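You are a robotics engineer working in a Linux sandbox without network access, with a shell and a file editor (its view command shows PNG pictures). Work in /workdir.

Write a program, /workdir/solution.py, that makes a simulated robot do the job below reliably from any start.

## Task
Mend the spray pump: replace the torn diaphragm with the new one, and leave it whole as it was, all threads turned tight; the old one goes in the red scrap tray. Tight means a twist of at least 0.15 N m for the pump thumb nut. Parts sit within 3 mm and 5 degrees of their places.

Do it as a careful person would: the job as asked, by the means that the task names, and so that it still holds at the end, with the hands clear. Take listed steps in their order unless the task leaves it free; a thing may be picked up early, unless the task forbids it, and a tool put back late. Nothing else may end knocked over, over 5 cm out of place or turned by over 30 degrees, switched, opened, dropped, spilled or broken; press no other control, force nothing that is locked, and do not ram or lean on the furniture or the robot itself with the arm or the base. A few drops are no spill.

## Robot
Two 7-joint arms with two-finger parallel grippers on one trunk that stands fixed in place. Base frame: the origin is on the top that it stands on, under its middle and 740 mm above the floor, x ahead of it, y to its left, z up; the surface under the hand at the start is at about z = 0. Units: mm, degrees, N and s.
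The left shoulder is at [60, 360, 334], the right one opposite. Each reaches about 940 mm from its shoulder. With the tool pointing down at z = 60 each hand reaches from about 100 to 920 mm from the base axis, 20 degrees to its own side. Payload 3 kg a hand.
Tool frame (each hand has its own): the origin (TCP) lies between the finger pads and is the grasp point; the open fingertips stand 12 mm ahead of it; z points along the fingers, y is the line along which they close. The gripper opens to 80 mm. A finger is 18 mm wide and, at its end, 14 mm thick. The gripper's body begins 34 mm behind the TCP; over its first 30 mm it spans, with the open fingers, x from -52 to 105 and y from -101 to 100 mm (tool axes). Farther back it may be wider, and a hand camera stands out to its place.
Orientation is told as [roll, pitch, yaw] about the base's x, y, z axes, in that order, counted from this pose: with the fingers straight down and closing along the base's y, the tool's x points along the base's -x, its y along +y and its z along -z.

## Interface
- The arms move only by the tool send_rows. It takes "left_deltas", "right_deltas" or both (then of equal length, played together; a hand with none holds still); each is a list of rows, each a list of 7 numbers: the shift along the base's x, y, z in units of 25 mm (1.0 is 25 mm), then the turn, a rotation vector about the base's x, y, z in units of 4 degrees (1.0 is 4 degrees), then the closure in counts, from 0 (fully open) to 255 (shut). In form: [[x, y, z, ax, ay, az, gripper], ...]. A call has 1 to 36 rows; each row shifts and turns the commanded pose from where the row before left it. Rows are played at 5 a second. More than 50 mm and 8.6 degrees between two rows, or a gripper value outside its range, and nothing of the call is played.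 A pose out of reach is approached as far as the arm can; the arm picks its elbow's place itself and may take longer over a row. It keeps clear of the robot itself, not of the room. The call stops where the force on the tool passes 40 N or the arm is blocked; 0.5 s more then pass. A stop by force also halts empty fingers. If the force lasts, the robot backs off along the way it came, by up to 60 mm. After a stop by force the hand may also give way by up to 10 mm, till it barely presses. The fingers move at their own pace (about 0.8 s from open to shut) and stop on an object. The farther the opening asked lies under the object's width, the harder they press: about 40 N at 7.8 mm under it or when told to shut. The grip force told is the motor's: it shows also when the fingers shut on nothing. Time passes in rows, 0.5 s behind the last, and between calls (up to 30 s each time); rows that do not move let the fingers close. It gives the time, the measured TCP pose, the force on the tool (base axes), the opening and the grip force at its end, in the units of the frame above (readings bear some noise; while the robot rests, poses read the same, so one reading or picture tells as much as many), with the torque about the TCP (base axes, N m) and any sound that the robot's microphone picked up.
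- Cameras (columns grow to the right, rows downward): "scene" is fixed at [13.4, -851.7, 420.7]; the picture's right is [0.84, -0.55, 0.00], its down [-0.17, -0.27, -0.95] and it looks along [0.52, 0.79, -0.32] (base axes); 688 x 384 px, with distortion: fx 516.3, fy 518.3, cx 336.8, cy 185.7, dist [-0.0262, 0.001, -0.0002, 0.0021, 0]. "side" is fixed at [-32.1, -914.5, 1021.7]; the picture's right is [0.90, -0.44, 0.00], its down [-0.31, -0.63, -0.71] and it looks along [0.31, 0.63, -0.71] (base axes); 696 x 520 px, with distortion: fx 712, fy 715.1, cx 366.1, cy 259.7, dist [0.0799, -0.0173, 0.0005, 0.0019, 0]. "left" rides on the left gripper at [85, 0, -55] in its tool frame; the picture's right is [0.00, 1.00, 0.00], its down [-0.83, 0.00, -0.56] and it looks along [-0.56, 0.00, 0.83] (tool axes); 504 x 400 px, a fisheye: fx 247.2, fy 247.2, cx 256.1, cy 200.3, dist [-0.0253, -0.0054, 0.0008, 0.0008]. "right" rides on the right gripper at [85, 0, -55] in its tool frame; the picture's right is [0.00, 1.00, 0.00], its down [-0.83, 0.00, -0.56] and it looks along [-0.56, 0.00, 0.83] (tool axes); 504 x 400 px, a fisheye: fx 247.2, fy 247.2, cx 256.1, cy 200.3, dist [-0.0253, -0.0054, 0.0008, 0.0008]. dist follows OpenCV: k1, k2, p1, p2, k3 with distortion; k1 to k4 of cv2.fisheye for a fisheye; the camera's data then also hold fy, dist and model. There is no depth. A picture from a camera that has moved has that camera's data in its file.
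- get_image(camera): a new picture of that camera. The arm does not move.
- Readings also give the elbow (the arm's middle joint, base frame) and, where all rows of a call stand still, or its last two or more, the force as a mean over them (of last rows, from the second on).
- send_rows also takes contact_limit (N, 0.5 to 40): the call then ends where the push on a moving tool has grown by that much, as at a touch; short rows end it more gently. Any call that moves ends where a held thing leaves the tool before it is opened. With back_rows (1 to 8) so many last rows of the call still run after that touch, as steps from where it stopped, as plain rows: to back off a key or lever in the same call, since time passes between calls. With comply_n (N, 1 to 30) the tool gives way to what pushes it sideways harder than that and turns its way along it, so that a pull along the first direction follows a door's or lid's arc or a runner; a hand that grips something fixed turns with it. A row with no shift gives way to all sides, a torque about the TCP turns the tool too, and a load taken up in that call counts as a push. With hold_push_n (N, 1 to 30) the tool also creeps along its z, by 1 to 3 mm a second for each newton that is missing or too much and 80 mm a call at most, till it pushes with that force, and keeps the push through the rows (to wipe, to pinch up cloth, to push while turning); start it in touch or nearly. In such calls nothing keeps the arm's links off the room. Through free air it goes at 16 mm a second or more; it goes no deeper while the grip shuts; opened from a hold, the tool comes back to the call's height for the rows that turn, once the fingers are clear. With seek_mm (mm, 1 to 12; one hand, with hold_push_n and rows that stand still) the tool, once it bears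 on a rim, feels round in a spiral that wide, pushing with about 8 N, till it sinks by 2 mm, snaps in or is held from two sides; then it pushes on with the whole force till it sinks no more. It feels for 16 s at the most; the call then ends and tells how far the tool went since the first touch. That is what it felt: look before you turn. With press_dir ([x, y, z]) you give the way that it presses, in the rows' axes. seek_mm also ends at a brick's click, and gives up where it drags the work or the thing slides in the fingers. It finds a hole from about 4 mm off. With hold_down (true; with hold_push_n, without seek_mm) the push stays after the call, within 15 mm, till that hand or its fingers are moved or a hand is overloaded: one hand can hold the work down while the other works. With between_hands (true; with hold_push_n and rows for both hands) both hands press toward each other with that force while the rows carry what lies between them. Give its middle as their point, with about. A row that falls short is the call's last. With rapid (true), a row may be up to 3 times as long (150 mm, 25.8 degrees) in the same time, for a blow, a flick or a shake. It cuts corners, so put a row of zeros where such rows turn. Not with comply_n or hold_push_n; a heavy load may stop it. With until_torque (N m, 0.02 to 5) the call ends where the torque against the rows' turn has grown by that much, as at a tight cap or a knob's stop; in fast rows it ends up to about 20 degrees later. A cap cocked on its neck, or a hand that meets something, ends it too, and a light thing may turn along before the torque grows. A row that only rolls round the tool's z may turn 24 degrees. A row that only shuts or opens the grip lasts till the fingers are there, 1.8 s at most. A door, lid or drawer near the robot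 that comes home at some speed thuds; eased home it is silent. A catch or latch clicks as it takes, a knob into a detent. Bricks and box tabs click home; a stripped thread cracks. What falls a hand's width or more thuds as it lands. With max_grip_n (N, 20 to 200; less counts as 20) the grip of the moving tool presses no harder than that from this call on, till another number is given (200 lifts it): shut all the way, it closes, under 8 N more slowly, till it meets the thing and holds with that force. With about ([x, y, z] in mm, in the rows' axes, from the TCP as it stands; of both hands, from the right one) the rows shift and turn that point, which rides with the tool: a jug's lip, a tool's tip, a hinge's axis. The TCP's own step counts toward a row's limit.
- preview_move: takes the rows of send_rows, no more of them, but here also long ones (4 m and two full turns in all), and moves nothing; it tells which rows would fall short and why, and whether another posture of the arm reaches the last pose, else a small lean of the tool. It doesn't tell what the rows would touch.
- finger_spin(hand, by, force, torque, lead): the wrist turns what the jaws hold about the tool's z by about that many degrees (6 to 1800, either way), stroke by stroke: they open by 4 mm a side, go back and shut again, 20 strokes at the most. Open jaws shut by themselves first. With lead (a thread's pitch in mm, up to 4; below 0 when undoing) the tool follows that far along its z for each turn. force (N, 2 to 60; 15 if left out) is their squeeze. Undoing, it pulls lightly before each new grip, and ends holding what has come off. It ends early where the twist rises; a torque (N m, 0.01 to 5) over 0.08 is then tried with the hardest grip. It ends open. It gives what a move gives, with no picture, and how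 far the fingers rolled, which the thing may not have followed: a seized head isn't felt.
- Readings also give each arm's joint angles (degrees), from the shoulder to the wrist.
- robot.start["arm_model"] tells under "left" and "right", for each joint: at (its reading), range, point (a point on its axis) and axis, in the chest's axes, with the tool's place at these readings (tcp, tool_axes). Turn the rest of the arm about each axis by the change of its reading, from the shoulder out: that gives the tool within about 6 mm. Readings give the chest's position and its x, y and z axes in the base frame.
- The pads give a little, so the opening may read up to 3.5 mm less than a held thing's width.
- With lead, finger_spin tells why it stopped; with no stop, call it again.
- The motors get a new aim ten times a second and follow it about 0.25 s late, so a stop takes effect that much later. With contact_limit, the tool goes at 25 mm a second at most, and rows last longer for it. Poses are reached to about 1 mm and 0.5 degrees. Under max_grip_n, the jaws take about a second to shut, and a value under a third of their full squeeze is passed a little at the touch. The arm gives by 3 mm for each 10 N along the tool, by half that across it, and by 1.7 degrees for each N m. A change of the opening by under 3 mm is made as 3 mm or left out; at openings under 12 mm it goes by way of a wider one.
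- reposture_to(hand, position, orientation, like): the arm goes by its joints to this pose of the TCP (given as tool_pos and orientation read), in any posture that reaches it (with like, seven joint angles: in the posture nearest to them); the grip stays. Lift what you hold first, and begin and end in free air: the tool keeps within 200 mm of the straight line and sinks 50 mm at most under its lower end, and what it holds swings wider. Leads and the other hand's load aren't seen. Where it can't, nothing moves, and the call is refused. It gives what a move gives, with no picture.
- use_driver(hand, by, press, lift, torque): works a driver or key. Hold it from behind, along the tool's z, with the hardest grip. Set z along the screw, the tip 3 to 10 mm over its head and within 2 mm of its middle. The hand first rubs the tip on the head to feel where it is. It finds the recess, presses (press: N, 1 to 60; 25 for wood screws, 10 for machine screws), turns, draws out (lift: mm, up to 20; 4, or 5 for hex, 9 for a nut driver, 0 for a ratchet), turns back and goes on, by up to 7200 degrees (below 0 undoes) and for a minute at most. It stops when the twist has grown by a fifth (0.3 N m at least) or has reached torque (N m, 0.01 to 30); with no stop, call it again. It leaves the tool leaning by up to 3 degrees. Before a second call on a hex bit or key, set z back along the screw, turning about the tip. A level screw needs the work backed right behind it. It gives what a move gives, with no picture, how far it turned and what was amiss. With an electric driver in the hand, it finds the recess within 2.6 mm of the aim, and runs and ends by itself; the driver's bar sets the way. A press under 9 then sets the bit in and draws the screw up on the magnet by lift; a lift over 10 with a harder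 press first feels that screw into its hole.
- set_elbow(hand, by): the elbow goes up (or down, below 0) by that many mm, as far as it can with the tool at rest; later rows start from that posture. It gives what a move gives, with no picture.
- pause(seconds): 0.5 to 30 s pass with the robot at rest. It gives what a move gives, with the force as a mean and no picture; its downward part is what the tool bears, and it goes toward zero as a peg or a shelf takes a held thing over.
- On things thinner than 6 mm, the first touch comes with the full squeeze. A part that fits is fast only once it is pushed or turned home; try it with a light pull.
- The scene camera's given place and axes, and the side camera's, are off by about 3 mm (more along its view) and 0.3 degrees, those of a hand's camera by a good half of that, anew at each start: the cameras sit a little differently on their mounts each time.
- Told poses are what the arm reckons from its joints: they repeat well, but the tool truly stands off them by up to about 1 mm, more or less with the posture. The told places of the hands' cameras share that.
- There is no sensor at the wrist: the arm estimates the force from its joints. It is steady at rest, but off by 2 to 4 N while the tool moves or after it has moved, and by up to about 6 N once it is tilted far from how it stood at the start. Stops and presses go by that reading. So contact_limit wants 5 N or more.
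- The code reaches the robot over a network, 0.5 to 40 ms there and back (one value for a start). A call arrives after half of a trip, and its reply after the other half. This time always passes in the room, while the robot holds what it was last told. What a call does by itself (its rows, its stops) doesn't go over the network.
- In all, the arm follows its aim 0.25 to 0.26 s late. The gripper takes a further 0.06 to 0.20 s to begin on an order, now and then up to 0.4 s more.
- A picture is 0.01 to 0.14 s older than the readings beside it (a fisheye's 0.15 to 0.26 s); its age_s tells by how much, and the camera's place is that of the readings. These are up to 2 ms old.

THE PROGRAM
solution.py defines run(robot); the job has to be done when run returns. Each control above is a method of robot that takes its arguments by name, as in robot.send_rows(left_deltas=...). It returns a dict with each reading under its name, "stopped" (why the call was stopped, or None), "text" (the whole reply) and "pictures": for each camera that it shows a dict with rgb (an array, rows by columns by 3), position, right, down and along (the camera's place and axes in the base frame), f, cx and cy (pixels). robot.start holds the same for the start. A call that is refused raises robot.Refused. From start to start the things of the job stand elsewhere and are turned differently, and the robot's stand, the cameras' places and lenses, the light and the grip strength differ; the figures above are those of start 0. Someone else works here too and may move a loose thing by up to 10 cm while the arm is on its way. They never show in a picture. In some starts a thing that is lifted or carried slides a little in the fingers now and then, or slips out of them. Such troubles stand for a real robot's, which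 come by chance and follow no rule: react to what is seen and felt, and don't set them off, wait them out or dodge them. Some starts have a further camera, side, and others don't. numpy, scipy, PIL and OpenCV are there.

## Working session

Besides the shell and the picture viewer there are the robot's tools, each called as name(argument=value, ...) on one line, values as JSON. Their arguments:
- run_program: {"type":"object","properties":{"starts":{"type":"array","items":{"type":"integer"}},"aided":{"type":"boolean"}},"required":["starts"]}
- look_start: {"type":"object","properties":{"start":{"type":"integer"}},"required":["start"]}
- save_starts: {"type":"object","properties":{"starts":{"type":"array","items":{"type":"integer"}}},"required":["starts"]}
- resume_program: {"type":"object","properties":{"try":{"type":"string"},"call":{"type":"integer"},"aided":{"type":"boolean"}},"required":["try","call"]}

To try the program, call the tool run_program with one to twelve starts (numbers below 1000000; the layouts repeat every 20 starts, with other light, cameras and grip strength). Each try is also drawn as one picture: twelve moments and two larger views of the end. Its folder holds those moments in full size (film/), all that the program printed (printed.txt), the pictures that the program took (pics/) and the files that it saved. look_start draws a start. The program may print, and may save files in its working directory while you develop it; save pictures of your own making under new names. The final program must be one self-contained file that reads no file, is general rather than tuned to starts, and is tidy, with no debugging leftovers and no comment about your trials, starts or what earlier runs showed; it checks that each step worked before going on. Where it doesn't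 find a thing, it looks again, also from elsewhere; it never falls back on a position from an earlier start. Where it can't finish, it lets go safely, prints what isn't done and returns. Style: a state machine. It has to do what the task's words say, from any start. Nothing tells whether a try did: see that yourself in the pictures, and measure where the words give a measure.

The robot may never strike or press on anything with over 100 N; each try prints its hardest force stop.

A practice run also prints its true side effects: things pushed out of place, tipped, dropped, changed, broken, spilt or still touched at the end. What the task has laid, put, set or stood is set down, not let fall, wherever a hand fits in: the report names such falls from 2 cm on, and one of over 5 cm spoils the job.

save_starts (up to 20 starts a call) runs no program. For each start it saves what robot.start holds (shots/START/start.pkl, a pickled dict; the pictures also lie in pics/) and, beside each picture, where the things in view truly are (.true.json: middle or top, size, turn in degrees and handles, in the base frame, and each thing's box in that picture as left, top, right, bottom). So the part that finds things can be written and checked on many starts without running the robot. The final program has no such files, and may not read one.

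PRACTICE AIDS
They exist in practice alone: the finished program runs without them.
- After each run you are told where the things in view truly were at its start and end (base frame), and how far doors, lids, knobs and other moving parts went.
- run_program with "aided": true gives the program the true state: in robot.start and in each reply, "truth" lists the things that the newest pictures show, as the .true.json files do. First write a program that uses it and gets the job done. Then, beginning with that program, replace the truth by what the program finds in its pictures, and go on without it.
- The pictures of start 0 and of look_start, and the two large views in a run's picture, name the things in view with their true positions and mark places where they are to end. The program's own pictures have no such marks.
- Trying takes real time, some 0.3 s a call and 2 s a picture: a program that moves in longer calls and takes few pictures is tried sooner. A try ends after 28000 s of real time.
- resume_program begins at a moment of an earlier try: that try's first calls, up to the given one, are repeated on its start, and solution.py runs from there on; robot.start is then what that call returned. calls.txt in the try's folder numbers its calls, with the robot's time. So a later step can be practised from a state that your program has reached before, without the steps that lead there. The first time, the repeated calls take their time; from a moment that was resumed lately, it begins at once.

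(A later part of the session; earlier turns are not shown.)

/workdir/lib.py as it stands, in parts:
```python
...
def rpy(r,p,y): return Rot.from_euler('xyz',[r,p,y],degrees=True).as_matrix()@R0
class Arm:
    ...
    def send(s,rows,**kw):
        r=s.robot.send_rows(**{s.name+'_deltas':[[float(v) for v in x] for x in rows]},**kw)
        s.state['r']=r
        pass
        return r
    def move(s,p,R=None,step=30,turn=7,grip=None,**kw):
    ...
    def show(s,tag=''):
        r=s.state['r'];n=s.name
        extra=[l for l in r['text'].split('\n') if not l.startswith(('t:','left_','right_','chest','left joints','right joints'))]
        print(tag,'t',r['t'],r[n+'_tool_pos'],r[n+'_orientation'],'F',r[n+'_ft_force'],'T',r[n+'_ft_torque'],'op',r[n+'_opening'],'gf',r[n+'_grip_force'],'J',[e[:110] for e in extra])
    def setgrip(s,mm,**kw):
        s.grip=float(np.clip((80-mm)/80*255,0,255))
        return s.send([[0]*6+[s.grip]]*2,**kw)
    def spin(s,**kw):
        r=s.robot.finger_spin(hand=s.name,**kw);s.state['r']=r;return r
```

View /workdir/v/a.png

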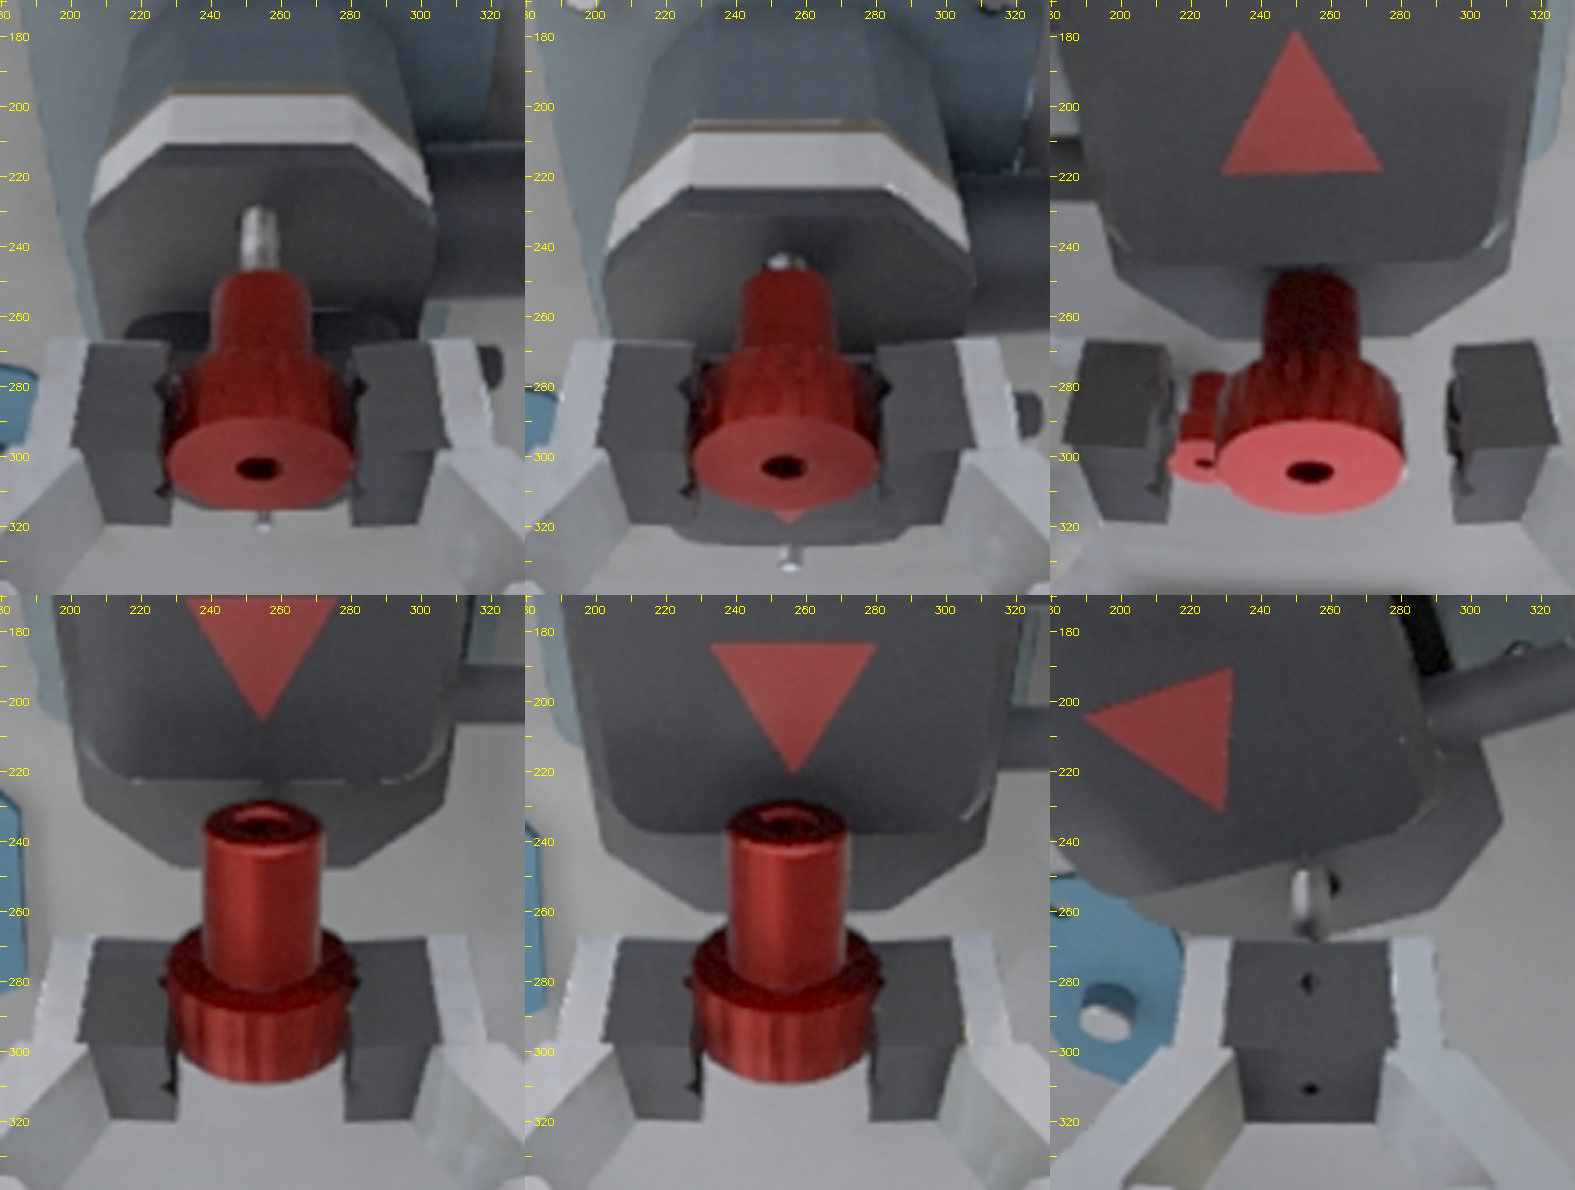

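```bash
cd /workdir; cat lib.py > solution.py; cat >> solution.py <<'E'
def run(robot):
    st={'r':robot.start}
    A=Arm(robot,'right',st); L=Arm(robot,'left',st)
    D=rpy(0,0,-90)
    A.move([450,-480,400])
    L.move([400,50,330])
    L.move([330,-62,160],D);L.show('a')
    L.send([[0.04/25,0.06/25,0.14/25,0,0,0,0]]*36);L.show('36 x (.04,.06,.14)')
    L.send([[0,0,0,0.04/4,0.06/4,0.14/4,0]]*36);L.show('36 x rot(.04,.06,.14)')
    L.move([330,-62,160],D);L.show('a')
    for i in range(6):
        L.send([[0,0,-0.1/25,0,0,0,0]]);L.show('0.1')
    for i in range(3):
        L.send([[0,0,-0.1/25,0,0,0,0]]+[[0]*7]*4);L.show('0.1+still')
    for i in range(3):
        L.send([[0]*7]*2);L.show('still')
    L.move([330,-62,120],D,grip=128)
    L.move([330,-62,91.5],D)
    L.setgrip(0,max_grip_n=60);L.show('grip')
    def turn(a,n=1,**kw):
        r=L.send([[0,0,0,0,0,a/4/n,255]]*n,**kw)
        r=robot.pause(seconds=0.5);st['r']=r
        print(a,r['left_orientation'][2],'Tz',r['left_ft_torque'][2],'gf',r['left_grip_force'],[l for l in r['text'].split('\n') if 'sound' in l or 'heard' in l])
    for a in [1,1,2,2,3,3,5,5,10,10,20]: turn(a)
    for a in [-10]*4+[-5]*4+[-3]*6: turn(a)
    L.show('now')
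    L.send([[0,0,0,0,0,1.5,255]]*10);L.show('back')
    L.send([[0,0,0,0,0,-0.5,255]]*36,until_torque=0.35);L.show('until')
    L.setgrip(34);L.show('open')
    L.setgrip(0,max_grip_n=200);L.show('hard')
    for a in [-4]*12:
        r=L.send([[0,0,0,0,0,a/4,255]]);L.show('more')
E
```

```text
(no output)
```

run_program(starts=[0])

```text
start 0: the program ran to its end; ended at 105 s after 87 calls; force stops 0; side effects: dp nut0 is still touched; picture: runs/008_start0/film.png
truly, at the start (base frame, mm): new diaphragm middle [237.0, -223.0, 7.0], turned -100.0 degrees; valve plate middle [330.0, -100.0, 51.0], turned -90.0 degrees; pump head middle [336.0, -100.0, 67.0], turned -90.0 degrees; pump thumb nut middle [330.0, -62.0, 76.0], turned -90.0 degrees; pump thumb nut middle [330.0, -138.0, 76.0], turned -90.0 degrees; torn diaphragm middle [330.0, -100.0, 48.0], turned -90.0 degrees; red scrap tray top [350.0, 280.0, 4.0], turned -90.0 degrees; pump leaflet middle [670.0, -202.0, 133.0], turned -87.0 degrees
truly, at the end (base frame, mm): new diaphragm middle [237.0, -223.0, 7.0], turned -100.0 degrees; valve plate middle [330.0, -100.0, 51.0], turned -90.0 degrees; pump head middle [336.0, -100.0, 67.0], turned -90.0 degrees; pump thumb nut middle [330.0, -62.0, 76.0], turned -140.0 degrees; pump thumb nut middle [330.0, -138.0, 76.0], turned -90.0 degrees; torn diaphragm middle [330.0, -100.0, 48.0], turned -90.0 degrees; red scrap tray top [350.0, 280.0, 4.0], turned -90.0 degrees; scrap tray middle [350.0, 280.0, 11.0], turned -90.0 degrees; pump leaflet middle [670.0, -202.0, 133.0], turned -87.0 degrees
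]
5 -73.1 Tz 0.05 gf 39.7 []
5 -68.2 Tz 0.05 gf 40.2 []
10 -58.2 Tz 0.05 gf 39.7 []
10 -47.8 Tz 0.2 gf 40.1 []
20 -27.9 Tz -0.05 gf 40.4 []
-10 -37.8 Tz -0.06 gf 40.1 []
-10 -47.6 Tz -0.11 gf 39.9 []
-10 -57.7 Tz -0.11 gf 40.1 []
-10 -67.9 Tz -0.13 gf 40.0 []
-5 -72.9 Tz 0.03 gf 40.0 []
-5 -77.9 Tz -0.02 gf 39.6 []
-5 -82.8 Tz -0.01 gf 39.4 []
-5 -87.7 Tz 0.01 gf 40.1 []
-3 -90.7 Tz 0.07 gf 40.0 []
-3 -93.7 Tz 0.15 gf 40.5 []
-3 -96.7 Tz 0.07 gf 39.8 []
-3 -99.8 Tz 0.1 gf 40.5 []
-3 -102.7 Tz 0.0 gf 39.4 []
-3 -105.9 Tz 0.01 gf 40.3 []
now t 82.1 [330.0, -62.2, 91.6] [0.0, 0.2, -105.9] F [0.2, -1.5, 0.2] T [0.11, -0.02, 0.01] op 21.1 gf 40.3 J []
back t 84.7 [330.0, -62.2, 91.7] [0.0, 0.3, -46.0] F [0.0, -2.4, -1.0] T [0.19, 0.03, 0.0] op 21.1 gf 39.9 J []
until t 93.2 [330.0, -62.3, 91.6] [-0.1, 0.4, -117.8] F [-0.2, -2.6, -0.7] T [0.17, -0.24, 0.21] op 21.1 gf 39.7 J []
open t 94.3 [329.9, -62.4, 91.8] [-0.1, 0.4, -117.8] F [-0.2, -2.3, -0.7] T [0.17, -0.23, 0.05] op 34.1 gf 0.1 J []
hard t 95.8 [329.9, -62.4, 91.8] [-0.1, 0.4, -117.8] F [-0.1, -2.5, -0.5] T [0.19, -0.25, 0.02] op 21.1 gf 39.9 J []
more t 96.5 [330.1, -62.2, 91.8] [-0.1, 0.4, -121.5] F [1.4, -2.8, -0.7] T [0.07, 0.0, 0.24] op 20.8 gf 39.5 J []
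more t 97.3 [330.0, -62.3, 91.8] [-0.1, 0.4, -125.6] F [2.4, -2.8, -0.3] T [0.2, 0.13, 0.18] op 20.8 gf 40.0 J []
more t 98.0 [330.0, -62.3, 91.8] [-0.1, 0.4, -130.1] F [0.5, -1.7, -1.3] T [0.21, -0.06, 0.17] op 20.5 gf 39.5 J []
more t 98.7 [330.0, -62.3, 91.8] [0.0, 0.4, -133.9] F [0.5, -1.6, -1.0] T [0.06, 0.02, 0.08] op 20.1 gf 39.7 J []
more t 99.4 [330.0, -62.3, 91.8] [0.0, 0.4, -137.5] F [-0.5, -1.1, 0.1] T [0.01, -0.31, 0.14] op 19.8 gf 40.1 J []
more t 100.1 [330.0, -62.2, 91.8] [0.0, 0.4, -141.7] F [-0.7, -0.6, 2.7] T [0.1, -0.06, 0.26] op 19.8 gf 39.5 J []
more t 100.9 [330.0, -62.2, 91.8] [0.0, 0.4, -145.5] F [0.2, -1.5, 1.1] T [0.36, -0.03, 0.25] op 19.8 gf 39.9 J []
more t 101.6 [330.0, -62.2, 91.8] [0.0, 0.4, -149.6] F [-0.7, -1.6, 0.3] T [0.22, -0.22, 0.1] op 19.8 gf 39.8 J []
more t 102.3 [330.1, -62.2, 91.8] [-0.1, 0.4, -153.2] F [1.8, -2.4, -0.2] T [-0.09, 0.2, 0.26] op 19.8 gf 40.7 J []
more t 103.0 [330.1, -62.2, 91.8] [0.0, 0.2, -157.4] F [-0.8, -0.1, 1.4] T [0.13, -0.05, 0.34] op 19.8 gf 39.9 J []
more t 103.8 [330.1, -62.2, 91.8] [0.0, 0.2, -161.3] F [-0.8, -1.0, 0.6] T [0.05, -0.2, 0.36] op 19.8 gf 39.8 J []
more t 104.6 [330.1, -62.2, 91.8] [-0.1, 0.3, -165.0] F [-1.0, -1.5, 0.4] T [0.09, -0.27, 0.42] op 19.8 gf 40.0 J []
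```

```bash
cd /workdir; head -50 runs/008_start0/printed.txt | cut -c1-250
```

```text
a t 7.4 [329.7, -62.9, 160.7] [-0.2, 0.3, -90.0] F [0.3, -1.3, 0.2] T [0.19, 0.01, 0.05] op 80.0 gf 0.0 J []
36 x (.04,.06,.14) t 15.1 [329.9, -59.3, 164.0] [-0.2, 0.3, -90.0] F [-0.6, -1.4, -1.4] T [-0.01, -0.24, 0.0] op 80.0 gf 0.1 J []
36 x rot(.04,.06,.14) t 22.8 [330.3, -59.5, 164.0] [-2.2, 1.8, -84.9] F [0.4, -0.3, -0.8] T [-0.03, -0.17, -0.11] op 80.0 gf 0.1 J []
a t 23.6 [329.5, -61.8, 160.1] [0.3, 0.0, -90.0] F [0.2, -0.5, -1.1] T [-0.05, -0.07, 0.06] op 80.0 gf 0.1 J []
0.1 t 24.3 [329.6, -61.6, 160.2] [0.2, 0.0, -89.9] F [0.2, -0.4, -1.0] T [-0.04, -0.07, 0.05] op 80.0 gf 0.0 J []
0.1 t 25.0 [329.6, -61.6, 160.2] [0.2, 0.0, -89.9] F [0.4, -0.5, -1.0] T [-0.04, -0.07, 0.04] op 80.0 gf 0.0 J []
0.1 t 25.7 [329.6, -61.6, 160.2] [0.2, 0.0, -89.9] F [0.3, -0.4, -1.0] T [-0.03, -0.08, 0.05] op 80.0 gf 0.1 J []
0.1 t 26.4 [329.5, -61.6, 160.2] [0.2, 0.0, -89.9] F [0.4, -0.5, -1.0] T [-0.03, -0.05, 0.05] op 80.0 gf 0.0 J []
0.1 t 27.2 [329.6, -61.6, 160.2] [0.2, 0.0, -89.9] F [0.3, -0.6, -1.0] T [-0.03, -0.07, 0.04] op 80.0 gf 0.1 J []
0.1 t 27.9 [329.6, -61.6, 159.0] [0.2, 0.0, -89.8] F [0.2, -0.6, -0.8] T [-0.01, -0.05, 0.08] op 80.0 gf 0.1 J []
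0.1+still t 29.4 [329.6, -61.6, 159.2] [0.2, 0.0, -89.8] F [0.1, -0.5, -1.0] T [-0.03, -0.06, 0.11] op 80.0 gf 0.1 J []
0.1+still t 30.9 [329.6, -61.7, 159.2] [0.2, 0.0, -89.9] F [0.3, -0.5, -0.8] T [-0.03, -0.05, 0.09] op 80.0 gf 0.1 J []
0.1+still t 32.5 [329.6, -61.6, 159.1] [0.2, 0.0, -89.9] F [0.2, -0.4, -0.8] T [-0.02, -0.03, 0.1] op 80.0 gf 0.1 J []
still t 33.4 [329.6, -61.6, 159.2] [0.2, 0.0, -89.8] F [0.3, -0.5, -0.8] T [-0.01, -0.03, 0.07] op 80.0 gf 0.0 J []
still t 34.3 [329.6, -61.6, 159.1] [0.2, 0.0, -89.9] F [0.2, -0.7, -0.9] T [0.0, -0.05, 0.08] op 80.0 gf 0.0 J []
still t 35.2 [329.6, -61.6, 159.1] [0.2, 0.0, -89.8] F [0.1, -0.6, -0.9] T [-0.02, -0.07, 0.08] op 80.0 gf 0.1 J []
grip t 38.3 [330.0, -62.2, 91.6] [0.0, 0.4, -90.0] F [-3.1, -0.9, -0.7] T [0.12, -0.2, 0.13] op 21.1 gf 40.3 J []
1 -89.0 Tz 0.14 gf 39.4 []
1 -88.0 Tz 0.12 gf 39.8 []
2 -85.9 Tz 0.06 gf 40.1 []
2 -83.7 Tz 0.02 gf 40.0 []
3 -81.0 Tz -0.05 gf 39.9 []
3 -78.3 Tz -0.03 gf 40.1 []
5 -73.1 Tz 0.05 gf 39.7 []
5 -68.2 Tz 0.05 gf 40.2 []
10 -58.2 Tz 0.05 gf 39.7 []
10 -47.8 Tz 0.2 gf 40.1 []
20 -27.9 Tz -0.05 gf 40.4 []
-10 -37.8 Tz -0.06 gf 40.1 []
-10 -47.6 Tz -0.11 gf 39.9 []
-10 -57.7 Tz -0.11 gf 40.1 []
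-10 -67.9 Tz -0.13 gf 40.0 []
-5 -72.9 Tz 0.03 gf 40.0 []
-5 -77.9 Tz -0.02 gf 39.6 []
-5 -82.8 Tz -0.01 gf 39.4 []
-5 -87.7 Tz 0.01 gf 40.1 []
-3 -90.7 Tz 0.07 gf 40.0 []
-3 -93.7 Tz 0.15 gf 40.5 []
-3 -96.7 Tz 0.07 gf 39.8 []
-3 -99.8 Tz 0.1 gf 40.5 []
-3 -102.7 Tz 0.0 gf 39.4 []
-3 -105.9 Tz 0.01 gf 40.3 []
now t 82.1 [330.0, -62.2, 91.6] [0.0, 0.2, -105.9] F [0.2, -1.5, 0.2] T [0.11, -0.02, 0.01] op 21.1 gf 40.3 J []
back t 84.7 [330.0, -62.2, 91.7] [0.0, 0.3, -46.0] F [0.0, -2.4, -1.0] T [0.19, 0.03, 0.0] op 21.1 gf 39.9 J []
until t 93.2 [330.0, -62.3, 91.6] [-0.1, 0.4, -117.8] F [-0.2, -2.6, -0.7] T [0.17, -0.24, 0.21] op 21.1 gf 39.7 J []
open t 94.3 [329.9, -62.4, 91.8] [-0.1, 0.4, -117.8] F [-0.2, -2.3, -0.7] T [0.17, -0.23, 0.05] op 34.1 gf 0.1 J []
hard t 95.8 [329.9, -62.4, 91.8] [-0.1, 0.4, -117.8] F [-0.1, -2.5, -0.5] T [0.19, -0.25, 0.02] op 21.1 gf 39.9 J []
more t 96.5 [330.1, -62.2, 91.8] [-0.1, 0.4, -121.5] F [1.4, -2.8, -0.7] T [0.07, 0.0, 0.24] op 20.8 gf 39.5 J []
more t 97.3 [330.0, -62.3, 91.8] [-0.1, 0.4, -125.6] F [2.4, -2.8, -0.3] T [0.2, 0.13, 0.18] op 20.8 gf 40.0 J []
more t 98.0 [330.0, -62.3, 91.8] [-0.1, 0.4, -130.1] F [0.5, -1.7, -1.3] T [0.21, -0.06, 0.17] op 20.5 gf 39.5 J []
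```

```bash
cd /workdir; cat lib.py > solution.py; cat >> solution.py <<'E'
def run(robot):
    st={'r':robot.start}
    A=Arm(robot,'right',st); L=Arm(robot,'left',st)
    D=rpy(0,0,-90)
    A.move([450,-480,400])
    L.move([400,50,330])
    def truth():
        r=robot.get_image(camera='left')
        return [(t['centre'],t['yaw']) for t in r['truth'] if 'nut' in t['name']]
    nuts=[t['centre'] for t in robot.start['truth'] if 'nut' in t['name']]
    for k,(x,y,z) in enumerate(nuts[:2]):
        L.move([x,y,130],D,grip=128)
        L.move([x,y,91.5],D)
        print(truth())
        if k==0:
            seq=[(-120,0.6),(360,0.2),(360,0.3),(360,0.4),(360,0.5),(360,0.7),(360,1.0),(360,2.0),(360,2.0)]
        else:
            seq=[(-120,0.6),(360,0.4),(-180,0.8),(360,0.4),(-180,0.8),(360,0.5),(-180,0.8),(360,0.5)]
        for by,tq in seq:
            r=L.spin(by=by,force=30,torque=tq);L.show('spin %s %s'%(by,tq));print('     ',truth())
            L.grip=(80-34)/80*255
            y0=r['left_orientation'][2]
            if y0>125: y0-=360
            L.move([x,y,91.5],rpy(0,0,(y0-90)/2));L.move([x,y,91.5],D)
        L.move([x,y,130],D)
E
```

```text
(no output)
```

run_program(starts=[0,5], aided=true)

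```text
start 0: the program ran to its end; ended at 457 s after 78 calls; force stops 2, the hardest at 63 N; side effects: none; picture: runs/009_start0/film.png
truly, at the start (base frame, mm): new diaphragm middle [237.0, -223.0, 7.0], turned -100.0 degrees; valve plate middle [330.0, -100.0, 51.0], turned -90.0 degrees; pump head middle [336.0, -100.0, 67.0], turned -90.0 degrees; pump thumb nut middle [330.0, -62.0, 76.0], turned -90.0 degrees; pump thumb nut middle [330.0, -138.0, 76.0], turned -90.0 degrees; torn diaphragm middle [330.0, -100.0, 48.0], turned -90.0 degrees; red scrap tray top [350.0, 280.0, 4.0], turned -90.0 degrees; pump leaflet middle [670.0, -202.0, 133.0], turned -87.0 degrees
truly, at the end (base frame, mm): new diaphragm middle [237.0, -223.0, 7.0], turned -100.0 degrees; valve plate middle [330.0, -100.0, 51.0], turned -90.0 degrees; pump head middle [336.0, -100.0, 67.0], turned -90.0 degrees; pump thumb nut middle [330.0, -62.0, 76.0], turned -147.0 degrees; pump thumb nut middle [330.0, -138.0, 76.0], turned -138.0 degrees; torn diaphragm middle [330.0, -100.0, 48.0], turned -90.0 degrees; red scrap tray top [350.0, 280.0, 4.0], turned -90.0 degrees; pump leaflet middle [670.0, -202.0, 133.0], turned -87.0 degrees; scrap tray middle [350.0, 280.0, 11.0], turned -90.0 degrees
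 -1.7, -0.6] T [0.21, -0.01, -0.04] op 32.2 gf 0.1 J ['fingers rolled: 360.0', 'strokes: 3']
      [([330.0, -62.0, 76.0], -153.0), ([330.0, -138.0, 76.0], -90.0)]
[([330.0, -62.0, 76.0], -153.0), ([330.0, -138.0, 76.0], -90.0)]
spin -120 0.6 t 268.1 [329.5, -62.0, 91.6] [0.0, -0.1, 165.2] F [0.1, -2.0, -0.7] T [0.15, -0.08, 0.06] op 32.2 gf 0.1 J ['fingers rolled: -120.0', 'strokes: 2']
      [([330.0, -62.0, 76.0], -152.0), ([330.0, -138.0, 76.0], -90.0)]
spin 360 0.4 t 312.9 [330.1, -62.7, 92.4] [1.4, 1.1, -35.3] F [-0.8, -1.6, 0.2] T [0.16, -0.2, -0.05] op 31.6 gf 0.1 J ['stops so far: 2, the hardest at 63 N', 'fingers rolled: 163.0', 'strokes: 6', 'stopped: the twist at the wrist rose to the torque asked for']
      [([330.0, -62.0, 76.0], -147.0), ([330.0, -138.0, 76.0], -90.0)]
spin -180 0.8 t 333.6 [329.9, -138.3, 92.2] [0.2, 0.0, -89.8] F [0.9, -2.0, 0.0] T [0.18, 0.01, 0.01] op 31.9 gf 0.1 J ['stops so far: 2, the hardest at 63 N', 'fingers rolled: -180.0', 'strokes: 3']
      [([330.0, -62.0, 76.0], -147.0), ([330.0, -138.0, 77.0], 112.0)]
spin 360 0.4 t 371.1 [329.7, -138.4, 90.6] [-0.1, 0.0, -113.2] F [0.8, -1.1, -0.1] T [0.04, -0.07, 0.06] op 31.6 gf 0.1 J ['stops so far: 2, the hardest at 63 N', 'fingers rolled: 240.0', 'strokes: 5', 'stopped: the twist at the wrist rose to the torque asked for']
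      [([330.0, -62.0, 76.0], -147.0), ([330.0, -138.0, 76.0], -136.0)]
spin -180 0.8 t 391.8 [329.7, -138.0, 91.5] [0.2, 0.2, -89.9] F [0.5, -1.4, -0.8] T [0.08, -0.14, -0.11] op 33.8 gf 0.1 J ['stops so far: 2, the hardest at 63 N', 'fingers rolled: -180.0', 'strokes: 3']
      [([330.0, -62.0, 76.0], -147.0), ([330.0, -138.0, 77.0], -22.0)]
spin 360 0.5 t 415.5 [330.1, -138.9, 92.7] [-0.2, 0.2, 89.5] F [-0.1, -0.6, -1.6] T [-0.07, -0.04, -0.09] op 32.2 gf 0.0 J ['stops so far: 2, the hardest at 63 N', 'fingers rolled: 360.0', 'strokes: 3']
      [([330.0, -62.0, 76.0], -147.0), ([330.0, -138.0, 76.0], -139.0)]
spin -180 0.8 t 426.7 [330.0, -138.1, 92.4] [0.0, 0.1, -135.5] F [0.3, -2.6, -0.5] T [0.2, -0.11, -0.01] op 34.1 gf 0.1 J ['stops so far: 2, the hardest at 63 N', 'fingers rolled: -180.0', 'strokes: 2']
      [([330.0, -62.0, 76.0], -147.0), ([330.0, -138.0, 76.0], -130.0)]
spin 360 0.5 t 453.2 [329.1, -137.3, 91.9] [-0.1, 0.1, 90.0] F [0.1, -1.9, -0.2] T [0.11, -0.11, 0.1] op 34.1 gf 0.0 J ['stops so far: 2, the hardest at 63 N', 'fingers rolled: 360.0', 'strokes: 3']
      [([330.0, -62.0, 76.0], -147.0), ([330.0, -138.0, 76.0], -138.0)]

start 5: the program ran to its end; ended at 420 s after 78 calls; force stops 0; side effects: none; picture: runs/009_start5/film.png
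truly, at the start (base frame, mm): new diaphragm middle [264.0, -322.0, 7.0], turned -71.0 degrees; valve plate middle [330.0, -100.0, 51.0], turned -90.0 degrees; pump head middle [337.0, -100.0, 67.0], turned -90.0 degrees; pump thumb nut middle [330.0, -62.0, 76.0], turned -90.0 degrees; pump thumb nut middle [330.0, -138.0, 76.0], turned -90.0 degrees; torn diaphragm middle [330.0, -100.0, 48.0], turned -90.0 degrees; red scrap tray top [350.0, 280.0, 4.0], turned -90.0 degrees; pump leaflet middle [609.0, -45.0, 133.0], turned -92.0 degrees
truly, at the end (base frame, mm): new diaphragm middle [264.0, -322.0, 7.0], turned -71.0 degrees; valve plate middle [330.0, -100.0, 51.0], turned -90.0 degrees; pump head middle [336.0, -100.0, 67.0], turned -90.0 degrees; pump thumb nut middle [330.0, -62.0, 76.0], turned -148.0 degrees; pump thumb nut middle [330.0, -138.0, 76.0], turned -136.0 degrees; torn diaphragm middle [330.0, -100.0, 48.0], turned -90.0 degrees; red scrap tray top [350.0, 280.0, 4.0], turned -90.0 degrees; pump leaflet middle [609.0, -45.0, 133.0], turned -92.0 degrees; scrap tray middle [350.0, 280.0, 11.0], turned -90.0 degrees
 4', 'stopped: it turns too hard, or the strokes slip, at about 0.51 N m']
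      [([330.0, -62.0, 76.0], -147.0), ([330.0, -138.0, 76.0], -90.0)]
spin 360 2.0 t 254.3 [331.0, -62.1, 93.0] [0.0, 0.6, 177.0] F [1.4, 1.2, 0.4] T [-0.11, -0.02, -0.07] op 32.8 gf 0.0 J ['fingers rolled: 233.0', 'strokes: 4', 'stopped: it turns too hard, or the strokes slip, at about 0.44 N m']
      [([330.0, -62.0, 76.0], -148.0), ([330.0, -138.0, 76.0], -90.0)]
[([330.0, -62.0, 76.0], -148.0), ([330.0, -138.0, 76.0], -90.0)]
spin -120 0.6 t 269.3 [330.8, -137.6, 91.9] [0.0, -0.1, 29.8] F [0.8, -1.2, -1.4] T [0.14, 0.0, -0.12] op 34.2 gf 0.1 J ['fingers rolled: -120.0', 'strokes: 2']
      [([330.0, -62.0, 76.0], -148.0), ([330.0, -138.0, 77.0], 30.0)]
spin 360 0.4 t 290.8 [330.2, -137.7, 91.2] [-0.1, 0.1, 116.7] F [1.0, 0.0, -0.3] T [0.12, -0.02, -0.03] op 32.8 gf 0.2 J ['fingers rolled: 143.0', 'strokes: 3', 'stopped: the twist at the wrist rose to the torque asked for']
      [([330.0, -62.0, 76.0], -148.0), ([330.0, -138.0, 76.0], -132.0)]
spin -180 0.8 t 303.6 [329.0, -139.3, 92.0] [0.1, 0.1, -135.1] F [1.5, -1.0, 0.1] T [0.31, -0.06, 0.0] op 33.9 gf 0.1 J ['fingers rolled: -180.0', 'strokes: 2']
      [([330.0, -62.0, 76.0], -148.0), ([330.0, -138.0, 77.0], -24.0)]
spin 360 0.4 t 332.8 [330.5, -137.8, 91.4] [0.0, 0.1, -123.0] F [1.7, -0.6, -1.8] T [0.12, 0.09, 0.08] op 31.7 gf 0.1 J ['fingers rolled: 214.0', 'strokes: 4', 'stopped: the twist at the wrist rose to the torque asked for']
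      [([330.0, -62.0, 76.0], -148.0), ([330.0, -138.0, 76.0], -135.0)]
spin -180 0.8 t 353.2 [330.3, -137.6, 90.5] [0.3, 0.0, -90.2] F [0.9, -0.7, -1.1] T [0.07, 0.02, -0.13] op 33.9 gf 0.0 J ['fingers rolled: -180.0', 'strokes: 3']
      [([330.0, -62.0, 76.0], -148.0), ([330.0, -138.0, 76.0], -114.0)]
spin 360 0.5 t 378.3 [330.5, -138.1, 93.5] [0.0, 0.5, 90.1] F [0.6, -1.3, -0.3] T [0.24, -0.05, -0.02] op 32.1 gf 0.1 J ['fingers rolled: 360.0', 'strokes: 3']
      [([330.0, -62.0, 76.0], -148.0), ([330.0, -138.0, 76.0], -136.0)]
spin -180 0.8 t 389.9 [330.5, -138.1, 92.5] [0.1, -0.1, -135.5] F [1.3, 0.1, -0.7] T [0.16, -0.02, -0.05] op 33.3 gf 0.0 J ['fingers rolled: -180.0', 'strokes: 2']
      [([330.0, -62.0, 76.0], -148.0), ([330.0, -138.0, 76.0], -134.0)]
spin 360 0.5 t 416.2 [329.6, -137.3, 92.4] [-0.1, 0.0, 89.8] F [1.8, 0.4, -1.4] T [0.16, 0.01, -0.05] op 34.1 gf 0.1 J ['fingers rolled: 360.0', 'strokes: 3']
      [([330.0, -62.0, 76.0], -148.0), ([330.0, -138.0, 76.0], -136.0)]
```

```bash
cd /workdir; ls runs; cat runs/009_start0/printed.txt | sed 's/\[[^]]*\] \[[^]]*\] F \[[^]]*\]//' | cut -c1-250; cat runs/01*_start5/printed.txt runs/009_start5/printed.txt | sed 's/\[[^]]*\] \[[^]]*\] F \[[^]]*\]//' | cut -c1-250
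```

```text
002_start0
003_start0
004_start0
005_start0
006_start0
007_start0
008_start0
009_start0
009_start5
[([330.0, -62.0, 76.0], -90.0), ([330.0, -138.0, 76.0], -90.0)]
spin -120 0.6 t 16.7  T [0.16, -0.14, 0.04] op 34.1 gf 0.0 J ['fingers rolled: -120.0', 'strokes: 2']
      [([330.0, -62.0, 77.0], 30.0), ([330.0, -138.0, 76.0], -90.0)]
spin 360 0.2 t 37.5  T [0.1, 0.09, -0.02] op 32.9 gf 0.1 J ['fingers rolled: 147.0', 'strokes: 3', 'stopped: the twist at the wrist rose to the torque asked for']
      [([330.0, -62.0, 76.0], -119.0), ([330.0, -138.0, 76.0], -90.0)]
spin 360 0.3 t 53.7  T [0.13, -0.02, 0.0] op 31.9 gf 0.0 J ['fingers rolled: 2.0', 'strokes: 2', 'stopped: the twist at the wrist rose to the torque asked for']
      [([330.0, -62.0, 76.0], -125.0), ([330.0, -138.0, 76.0], -90.0)]
spin 360 0.4 t 96.2  T [0.21, 0.01, -0.06] op 33.8 gf 0.0 J ['fingers rolled: 204.0', 'strokes: 6', 'stopped: the twist at the wrist rose to the torque asked for']
      [([330.0, -62.0, 76.0], -146.0), ([330.0, -138.0, 76.0], -90.0)]
spin 360 0.5 t 131.7  T [0.18, 0.08, -0.13] op 33.2 gf 0.0 J ['fingers rolled: 360.0', 'strokes: 5']
      [([330.0, -62.0, 76.0], -149.0), ([330.0, -138.0, 76.0], -90.0)]
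spin 360 0.7 t 171.1  T [0.18, -0.16, -0.07] op 32.9 gf 0.1 J ['fingers rolled: 200.0', 'strokes: 4', 'stopped: the twist at the wrist rose to the torque asked for']
      [([330.0, -62.0, 76.0], -151.0), ([330.0, -138.0, 76.0], -90.0)]
spin 360 1.0 t 194.3  T [0.04, -0.2, 0.08] op 32.2 gf 0.0 J ['fingers rolled: 360.0', 'strokes: 3']
      [([330.0, -62.0, 76.0], -152.0), ([330.0, -138.0, 76.0], -90.0)]
spin 360 2.0 t 231.3  T [0.13, -0.11, 0.06] op 32.9 gf 0.0 J ['fingers rolled: 174.0', 'strokes: 4', 'stopped: it turns too hard, or the strokes slip, at about 0.62 N m']
      [([330.0, -62.0, 76.0], -152.0), ([330.0, -138.0, 76.0], -90.0)]
spin 360 2.0 t 253.6  T [0.21, -0.01, -0.04] op 32.2 gf 0.1 J ['fingers rolled: 360.0', 'strokes: 3']
      [([330.0, -62.0, 76.0], -153.0), ([330.0, -138.0, 76.0], -90.0)]
[([330.0, -62.0, 76.0], -153.0), ([330.0, -138.0, 76.0], -90.0)]
spin -120 0.6 t 268.1  T [0.15, -0.08, 0.06] op 32.2 gf 0.1 J ['fingers rolled: -120.0', 'strokes: 2']
      [([330.0, -62.0, 76.0], -152.0), ([330.0, -138.0, 76.0], -90.0)]
spin 360 0.4 t 312.9  T [0.16, -0.2, -0.05] op 31.6 gf 0.1 J ['stops so far: 2, the hardest at 63 N', 'fingers rolled: 163.0', 'strokes: 6', 'stopped: the twist at the wrist rose to the torque asked for']
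      [([330.0, -62.0, 76.0], -147.0), ([330.0, -138.0, 76.0], -90.0)]
spin -180 0.8 t 333.6  T [0.18, 0.01, 0.01] op 31.9 gf 0.1 J ['stops so far: 2, the hardest at 63 N', 'fingers rolled: -180.0', 'strokes: 3']
      [([330.0, -62.0, 76.0], -147.0), ([330.0, -138.0, 77.0], 112.0)]
spin 360 0.4 t 371.1  T [0.04, -0.07, 0.06] op 31.6 gf 0.1 J ['stops so far: 2, the hardest at 63 N', 'fingers rolled: 240.0', 'strokes: 5', 'stopped: the twist at the wrist rose to the torque asked for']
      [([330.0, -62.0, 76.0], -147.0), ([330.0, -138.0, 76.0], -136.0)]
spin -180 0.8 t 391.8  T [0.08, -0.14, -0.11] op 33.8 gf 0.1 J ['stops so far: 2, the hardest at 63 N', 'fingers rolled: -180.0', 'strokes: 3']
      [([330.0, -62.0, 76.0], -147.0), ([330.0, -138.0, 77.0], -22.0)]
spin 360 0.5 t 415.5  T [-0.07, -0.04, -0.09] op 32.2 gf 0.0 J ['stops so far: 2, the hardest at 63 N', 'fingers rolled: 360.0', 'strokes: 3']
      [([330.0, -62.0, 76.0], -147.0), ([330.0, -138.0, 76.0], -139.0)]
spin -180 0.8 t 426.7  T [0.2, -0.11, -0.01] op 34.1 gf 0.1 J ['stops so far: 2, the hardest at 63 N', 'fingers rolled: -180.0', 'strokes: 2']
      [([330.0, -62.0, 76.0], -147.0), ([330.0, -138.0, 76.0], -130.0)]
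spin 360 0.5 t 453.2  T [0.11, -0.11, 0.1] op 34.1 gf 0.0 J ['stops so far: 2, the hardest at 63 N', 'fingers rolled: 360.0', 'strokes: 3']
      [([330.0, -62.0, 76.0], -147.0), ([330.0, -138.0, 76.0], -138.0)]
[([330.0, -62.0, 76.0], -90.0), ([330.0, -138.0, 76.0], -90.0)]
spin -120 0.6 t 16.0  T [0.16, -0.14, 0.01] op 34.2 gf 0.0 J ['fingers rolled: -120.0', 'strokes: 2']
      [([330.0, -62.0, 77.0], 30.0), ([330.0, -138.0, 76.0], -90.0)]
spin 360 0.2 t 37.1  T [0.06, 0.12, -0.06] op 32.9 gf 0.0 J ['fingers rolled: 147.0', 'strokes: 3', 'stopped: the twist at the wrist rose to the torque asked for']
      [([330.0, -62.0, 76.0], -117.0), ([330.0, -138.0, 76.0], -90.0)]
spin 360 0.3 t 53.0  T [0.02, -0.17, 0.08] op 31.9 gf 0.1 J ['fingers rolled: 2.0', 'strokes: 2', 'stopped: the twist at the wrist rose to the torque asked for']
      [([330.0, -62.0, 76.0], -125.0), ([330.0, -138.0, 76.0], -90.0)]
spin 360 0.4 t 85.2  T [0.0, -0.04, 0.14] op 33.1 gf 0.0 J ['fingers rolled: 360.0', 'strokes: 4']
      [([330.0, -62.0, 76.0], -133.0), ([330.0, -138.0, 76.0], -90.0)]
spin 360 0.5 t 127.7  T [0.04, 0.09, -0.03] op 34.1 gf 0.1 J ['fingers rolled: 360.0', 'strokes: 4']
      [([330.0, -62.0, 76.0], -136.0), ([330.0, -138.0, 76.0], -90.0)]
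spin 360 0.7 t 151.0  T [0.3, -0.01, -0.1] op 34.1 gf 0.0 J ['fingers rolled: 360.0', 'strokes: 3']
      [([330.0, -62.0, 76.0], -137.0), ([330.0, -138.0, 76.0], -90.0)]
spin 360 1.0 t 190.3  T [0.2, 0.06, 0.03] op 33.5 gf 0.1 J ['fingers rolled: 231.0', 'strokes: 4', 'stopped: it turns too hard, or the strokes slip, at about 0.45 N m']
      [([330.0, -62.0, 76.0], -146.0), ([330.0, -138.0, 76.0], -90.0)]
spin 360 2.0 t 222.7  T [0.1, -0.22, -0.1] op 32.8 gf 0.1 J ['fingers rolled: 232.0', 'strokes: 4', 'stopped: it turns too hard, or the strokes slip, at about 0.51 N m']
      [([330.0, -62.0, 76.0], -147.0), ([330.0, -138.0, 76.0], -90.0)]
spin 360 2.0 t 254.3  T [-0.11, -0.02, -0.07] op 32.8 gf 0.0 J ['fingers rolled: 233.0', 'strokes: 4', 'stopped: it turns too hard, or the strokes slip, at about 0.44 N m']
      [([330.0, -62.0, 76.0], -148.0), ([330.0, -138.0, 76.0], -90.0)]
[([330.0, -62.0, 76.0], -148.0), ([330.0, -138.0, 76.0], -90.0)]
spin -120 0.6 t 269.3  T [0.14, 0.0, -0.12] op 34.2 gf 0.1 J ['fingers rolled: -120.0', 'strokes: 2']
      [([330.0, -62.0, 76.0], -148.0), ([330.0, -138.0, 77.0], 30.0)]
spin 360 0.4 t 290.8  T [0.12, -0.02, -0.03] op 32.8 gf 0.2 J ['fingers rolled: 143.0', 'strokes: 3', 'stopped: the twist at the wrist rose to the torque asked for']
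      [([330.0, -62.0, 76.0], -148.0), ([330.0, -138.0, 76.0], -132.0)]
spin -180 0.8 t 303.6  T [0.31, -0.06, 0.0] op 33.9 gf 0.1 J ['fingers rolled: -180.0', 'strokes: 2']
      [([330.0, -62.0, 76.0], -148.0), ([330.0, -138.0, 77.0], -24.0)]
spin 360 0.4 t 332.8  T [0.12, 0.09, 0.08] op 31.7 gf 0.1 J ['fingers rolled: 214.0', 'strokes: 4', 'stopped: the twist at the wrist rose to the torque asked for']
      [([330.0, -62.0, 76.0], -148.0), ([330.0, -138.0, 76.0], -135.0)]
spin -180 0.8 t 353.2  T [0.07, 0.02, -0.13] op 33.9 gf 0.0 J ['fingers rolled: -180.0', 'strokes: 3']
      [([330.0, -62.0, 76.0], -148.0), ([330.0, -138.0, 76.0], -114.0)]
spin 360 0.5 t 378.3  T [0.24, -0.05, -0.02] op 32.1 gf 0.1 J ['fingers rolled: 360.0', 'strokes: 3']
      [([330.0, -62.0, 76.0], -148.0), ([330.0, -138.0, 76.0], -136.0)]
spin -180 0.8 t 389.9  T [0.16, -0.02, -0.05] op 33.3 gf 0.0 J ['fingers rolled: -180.0', 'strokes: 2']
      [([330.0, -62.0, 76.0], -148.0), ([330.0, -138.0, 76.0], -134.0)]
spin 360 0.5 t 416.2  T [0.16, 0.01, -0.05] op 34.1 gf 0.1 J ['fingers rolled: 360.0', 'strokes: 3']
      [([330.0, -62.0, 76.0], -148.0), ([330.0, -138.0, 76.0], -136.0)]cat: 'runs/01*_start5/printed.txt': No such file or directory
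```

```bash
cd /workdir; sed -n 38,56p runs/009_start0/calls.txt | paste - - -; for f in runs/009_start0/pics/0[45]*left.json; do echo $f $(cut -c1-120 $f); done; grep "spin" runs/009_start0/printed.txt | cut -c1-90 | sed -n 8,12p; ls runs/009_start0/pics | head -12
```

```text
38 253.6 s finger_spin	39 253.6 s get_image	40 255.8 s send_rows
41 256.5 s send_rows	42 257.2 s send_rows	43 258.5 s send_rows
44 259.2 s send_rows	45 259.2 s get_image	46 268.1 s finger_spin
47 268.2 s get_image	48 269.5 s send_rows	49 270.6 s send_rows
50 312.9 s finger_spin	51 312.9 s get_image	52 314.2 s send_rows
53 315.5 s send_rows	54 333.6 s finger_spin	55 333.6 s get_image
56 334.9 s send_rows		
runs/009_start0/pics/044_left.json {"position": [398.2, -9.6, 146.2], "right": [0.6011, -0.7991, -0.0005], "down": [-0.6638, -0.4996, 0.5566], "along": [-0
runs/009_start0/pics/049_left.json {"position": [331.2, -145.1, 147.3], "right": [-1.0, -0.0061, 0.0016], "down": [-0.0041, 0.8291, 0.559], "along": [-0.00
runs/009_start0/pics/055_left.json {"position": [270.6, -120.5, 146.3], "right": [-0.7088, 0.7055, -0.0015], "down": [0.5815, 0.5854, 0.5648], "along": [0.
runs/009_start0/pics/058_left.json {"position": [412.5, -82.1, 146.0], "right": [-0.2546, -0.9671, -0.0011], "down": [-0.7996, 0.2098, 0.5628], "along": [-
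spin 360 2.0 t 231.3 [330.2, -61.9, 91.1] [0.0, 0.3, -143.1] F [0.2, -2.1, -1.2] T [0.13, 
spin 360 2.0 t 253.6 [330.1, -61.4, 92.3] [0.2, 0.2, 90.3] F [0.9, -1.7, -0.6] T [0.21, -0
spin -120 0.6 t 268.1 [329.5, -62.0, 91.6] [0.0, -0.1, 165.2] F [0.1, -2.0, -0.7] T [0.15,
spin 360 0.4 t 312.9 [330.1, -62.7, 92.4] [1.4, 1.1, -35.3] F [-0.8, -1.6, 0.2] T [0.16, -
spin -180 0.8 t 333.6 [329.9, -138.3, 92.2] [0.2, 0.0, -89.8] F [0.9, -2.0, 0.0] T [0.18, 
000_left.json
000_left.png
000_right.json
000_right.png
000_scene.json
000_scene.png
000_side.json
000_side.png
006_left.json
006_left.png
009_left.json
009_left.png
```

```bash
cd /workdir; cat lib.py > solution.py; cat >> solution.py <<'E'
def run(robot):
    st={'r':robot.start}
    A=Arm(robot,'right',st); L=Arm(robot,'left',st)
    D=rpy(0,0,-90)
    L.show('start')
    x,y=330,-62
    L.grip=(80-34)/80*255
    y0=st['r']['left_orientation'][2]
    L.move([x,y,91.5],rpy(0,0,(y0-90)/2));print(st['r']['text']);L.move([x,y,91.5],D);L.show('2')
    L.move([x,y,130],D);L.show('3')
    L.move([x,-138,130],D,grip=128);L.show('4')
    L.move([x,-138,91.5],D);L.show('5')
E
```

```text
(no output)
```

resume_program(try="009_start0", call=39, aided=true)

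```text
start 0: the program ran to its end; ended at 259 s after 5 calls; force stops 0; side effects: none; picture: runs/010_start0/film.png
truly, at the start (base frame, mm): new diaphragm middle [237.0, -223.0, 7.0], turned -100.0 degrees; valve plate middle [330.0, -100.0, 51.0], turned -90.0 degrees; pump head middle [336.0, -100.0, 67.0], turned -90.0 degrees; pump thumb nut middle [330.0, -62.0, 76.0], turned -90.0 degrees; pump thumb nut middle [330.0, -138.0, 76.0], turned -90.0 degrees; torn diaphragm middle [330.0, -100.0, 48.0], turned -90.0 degrees; red scrap tray top [350.0, 280.0, 4.0], turned -90.0 degrees; pump leaflet middle [670.0, -202.0, 133.0], turned -87.0 degrees
truly, at the end (base frame, mm): new diaphragm middle [237.0, -223.0, 7.0], turned -100.0 degrees; valve plate middle [330.0, -100.0, 51.0], turned -90.0 degrees; pump head middle [336.0, -100.0, 67.0], turned -90.0 degrees; pump thumb nut middle [330.0, -62.0, 76.0], turned -153.0 degrees; pump thumb nut middle [330.0, -138.0, 76.0], turned -90.0 degrees; torn diaphragm middle [330.0, -100.0, 48.0], turned -90.0 degrees; red scrap tray top [350.0, 280.0, 4.0], turned -90.0 degrees; scrap tray middle [350.0, 280.0, 11.0], turned -90.0 degrees; pump leaflet middle [670.0, -202.0, 133.0], turned -87.0 degrees
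start t 253.6 [330.1, -61.5, 92.3] [0.2, 0.2, 90.3] F [1.0, -1.6, -0.4] T [0.21, -0.01, -0.04] op 32.2 gf 0.1 J ['taken']
t: 255.8
left_tool_pos: [331.1, -60.9, 91.8]
left_orientation: [-0.2, 0.0, 45.3]
left_ft_force: [-0.5, -0.9, -0.9]
left_ft_torque: [0.11, -0.18, 0.12]
left_opening: 35.3
left_grip_force: 0.0
left_joint angles: [-23.3, 81.1, 82.5, 130.2, -88.1, 78.4, -208.5]
left_elbow: [381.0, 409.0, 371.9]
left hand out of reach, approached as far as the arm can: row 7 (row 7: joint 7 at its end (1 is at the shoulder); short by 0.0 mm and 4.0 degrees)
right_tool_pos: [449.4, -479.5, 400.0]
right_orientation: [0.0, 0.0, -0.1]
right_ft_force: [0.8, 0.5, 0.6]
right_ft_torque: [0.04, 0.03, -0.23]
right_opening: 80.0
right_grip_force: 0.1
right_joint angles: [-6.3, -27.5, -9.2, 135.9, -4.5, 71.4, -13.0]
right_elbow: [-15.0, -365.0, 651.9]
left joints allow a turn about the tool's z of: [0.0, -330.0]
chest position: [-0.2, 0.1, 334.0]
chest axes: [[1.0, 0.0001, 0.0], [-0.0001, 1.0, 0.0], [0.0, 0.0, 1.0]]
2 t 256.5 [331.0, -61.0, 91.9] [-0.2, 0.0, 45.3] F [-0.5, -1.1, -0.8] T [0.1, -0.19, 0.11] op 35.3 gf 0.2 J ['left hand out of reach, approached as far as the arm can: row 1 (row 1: joint 7 at its end (1 is at the should']
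3 t 257.3 [331.0, -61.0, 91.8] [-0.2, 0.0, 45.3] F [-0.5, -1.1, -0.8] T [0.14, -0.17, 0.12] op 35.3 gf 0.2 J ['left hand out of reach, approached as far as the arm can: row 1 (row 1: joint 7 at its end (1 is at the should']
4 t 258.0 [331.0, -61.0, 91.8] [-0.2, 0.0, 45.3] F [-0.5, -0.9, -1.0] T [0.1, -0.16, 0.14] op 40.3 gf 0.1 J ['left hand out of reach, approached as far as the arm can: row 1 (row 1: joint 7 at its end (1 is at the should']
5 t 258.7 [331.0, -61.0, 91.8] [-0.2, 0.0, 45.3] F [-0.5, -1.0, -0.9] T [0.13, -0.17, 0.13] op 40.3 gf 0.1 J ['left hand out of reach, approached as far as the arm can: row 1 (row 1: joint 7 at its end (1 is at the should']
```

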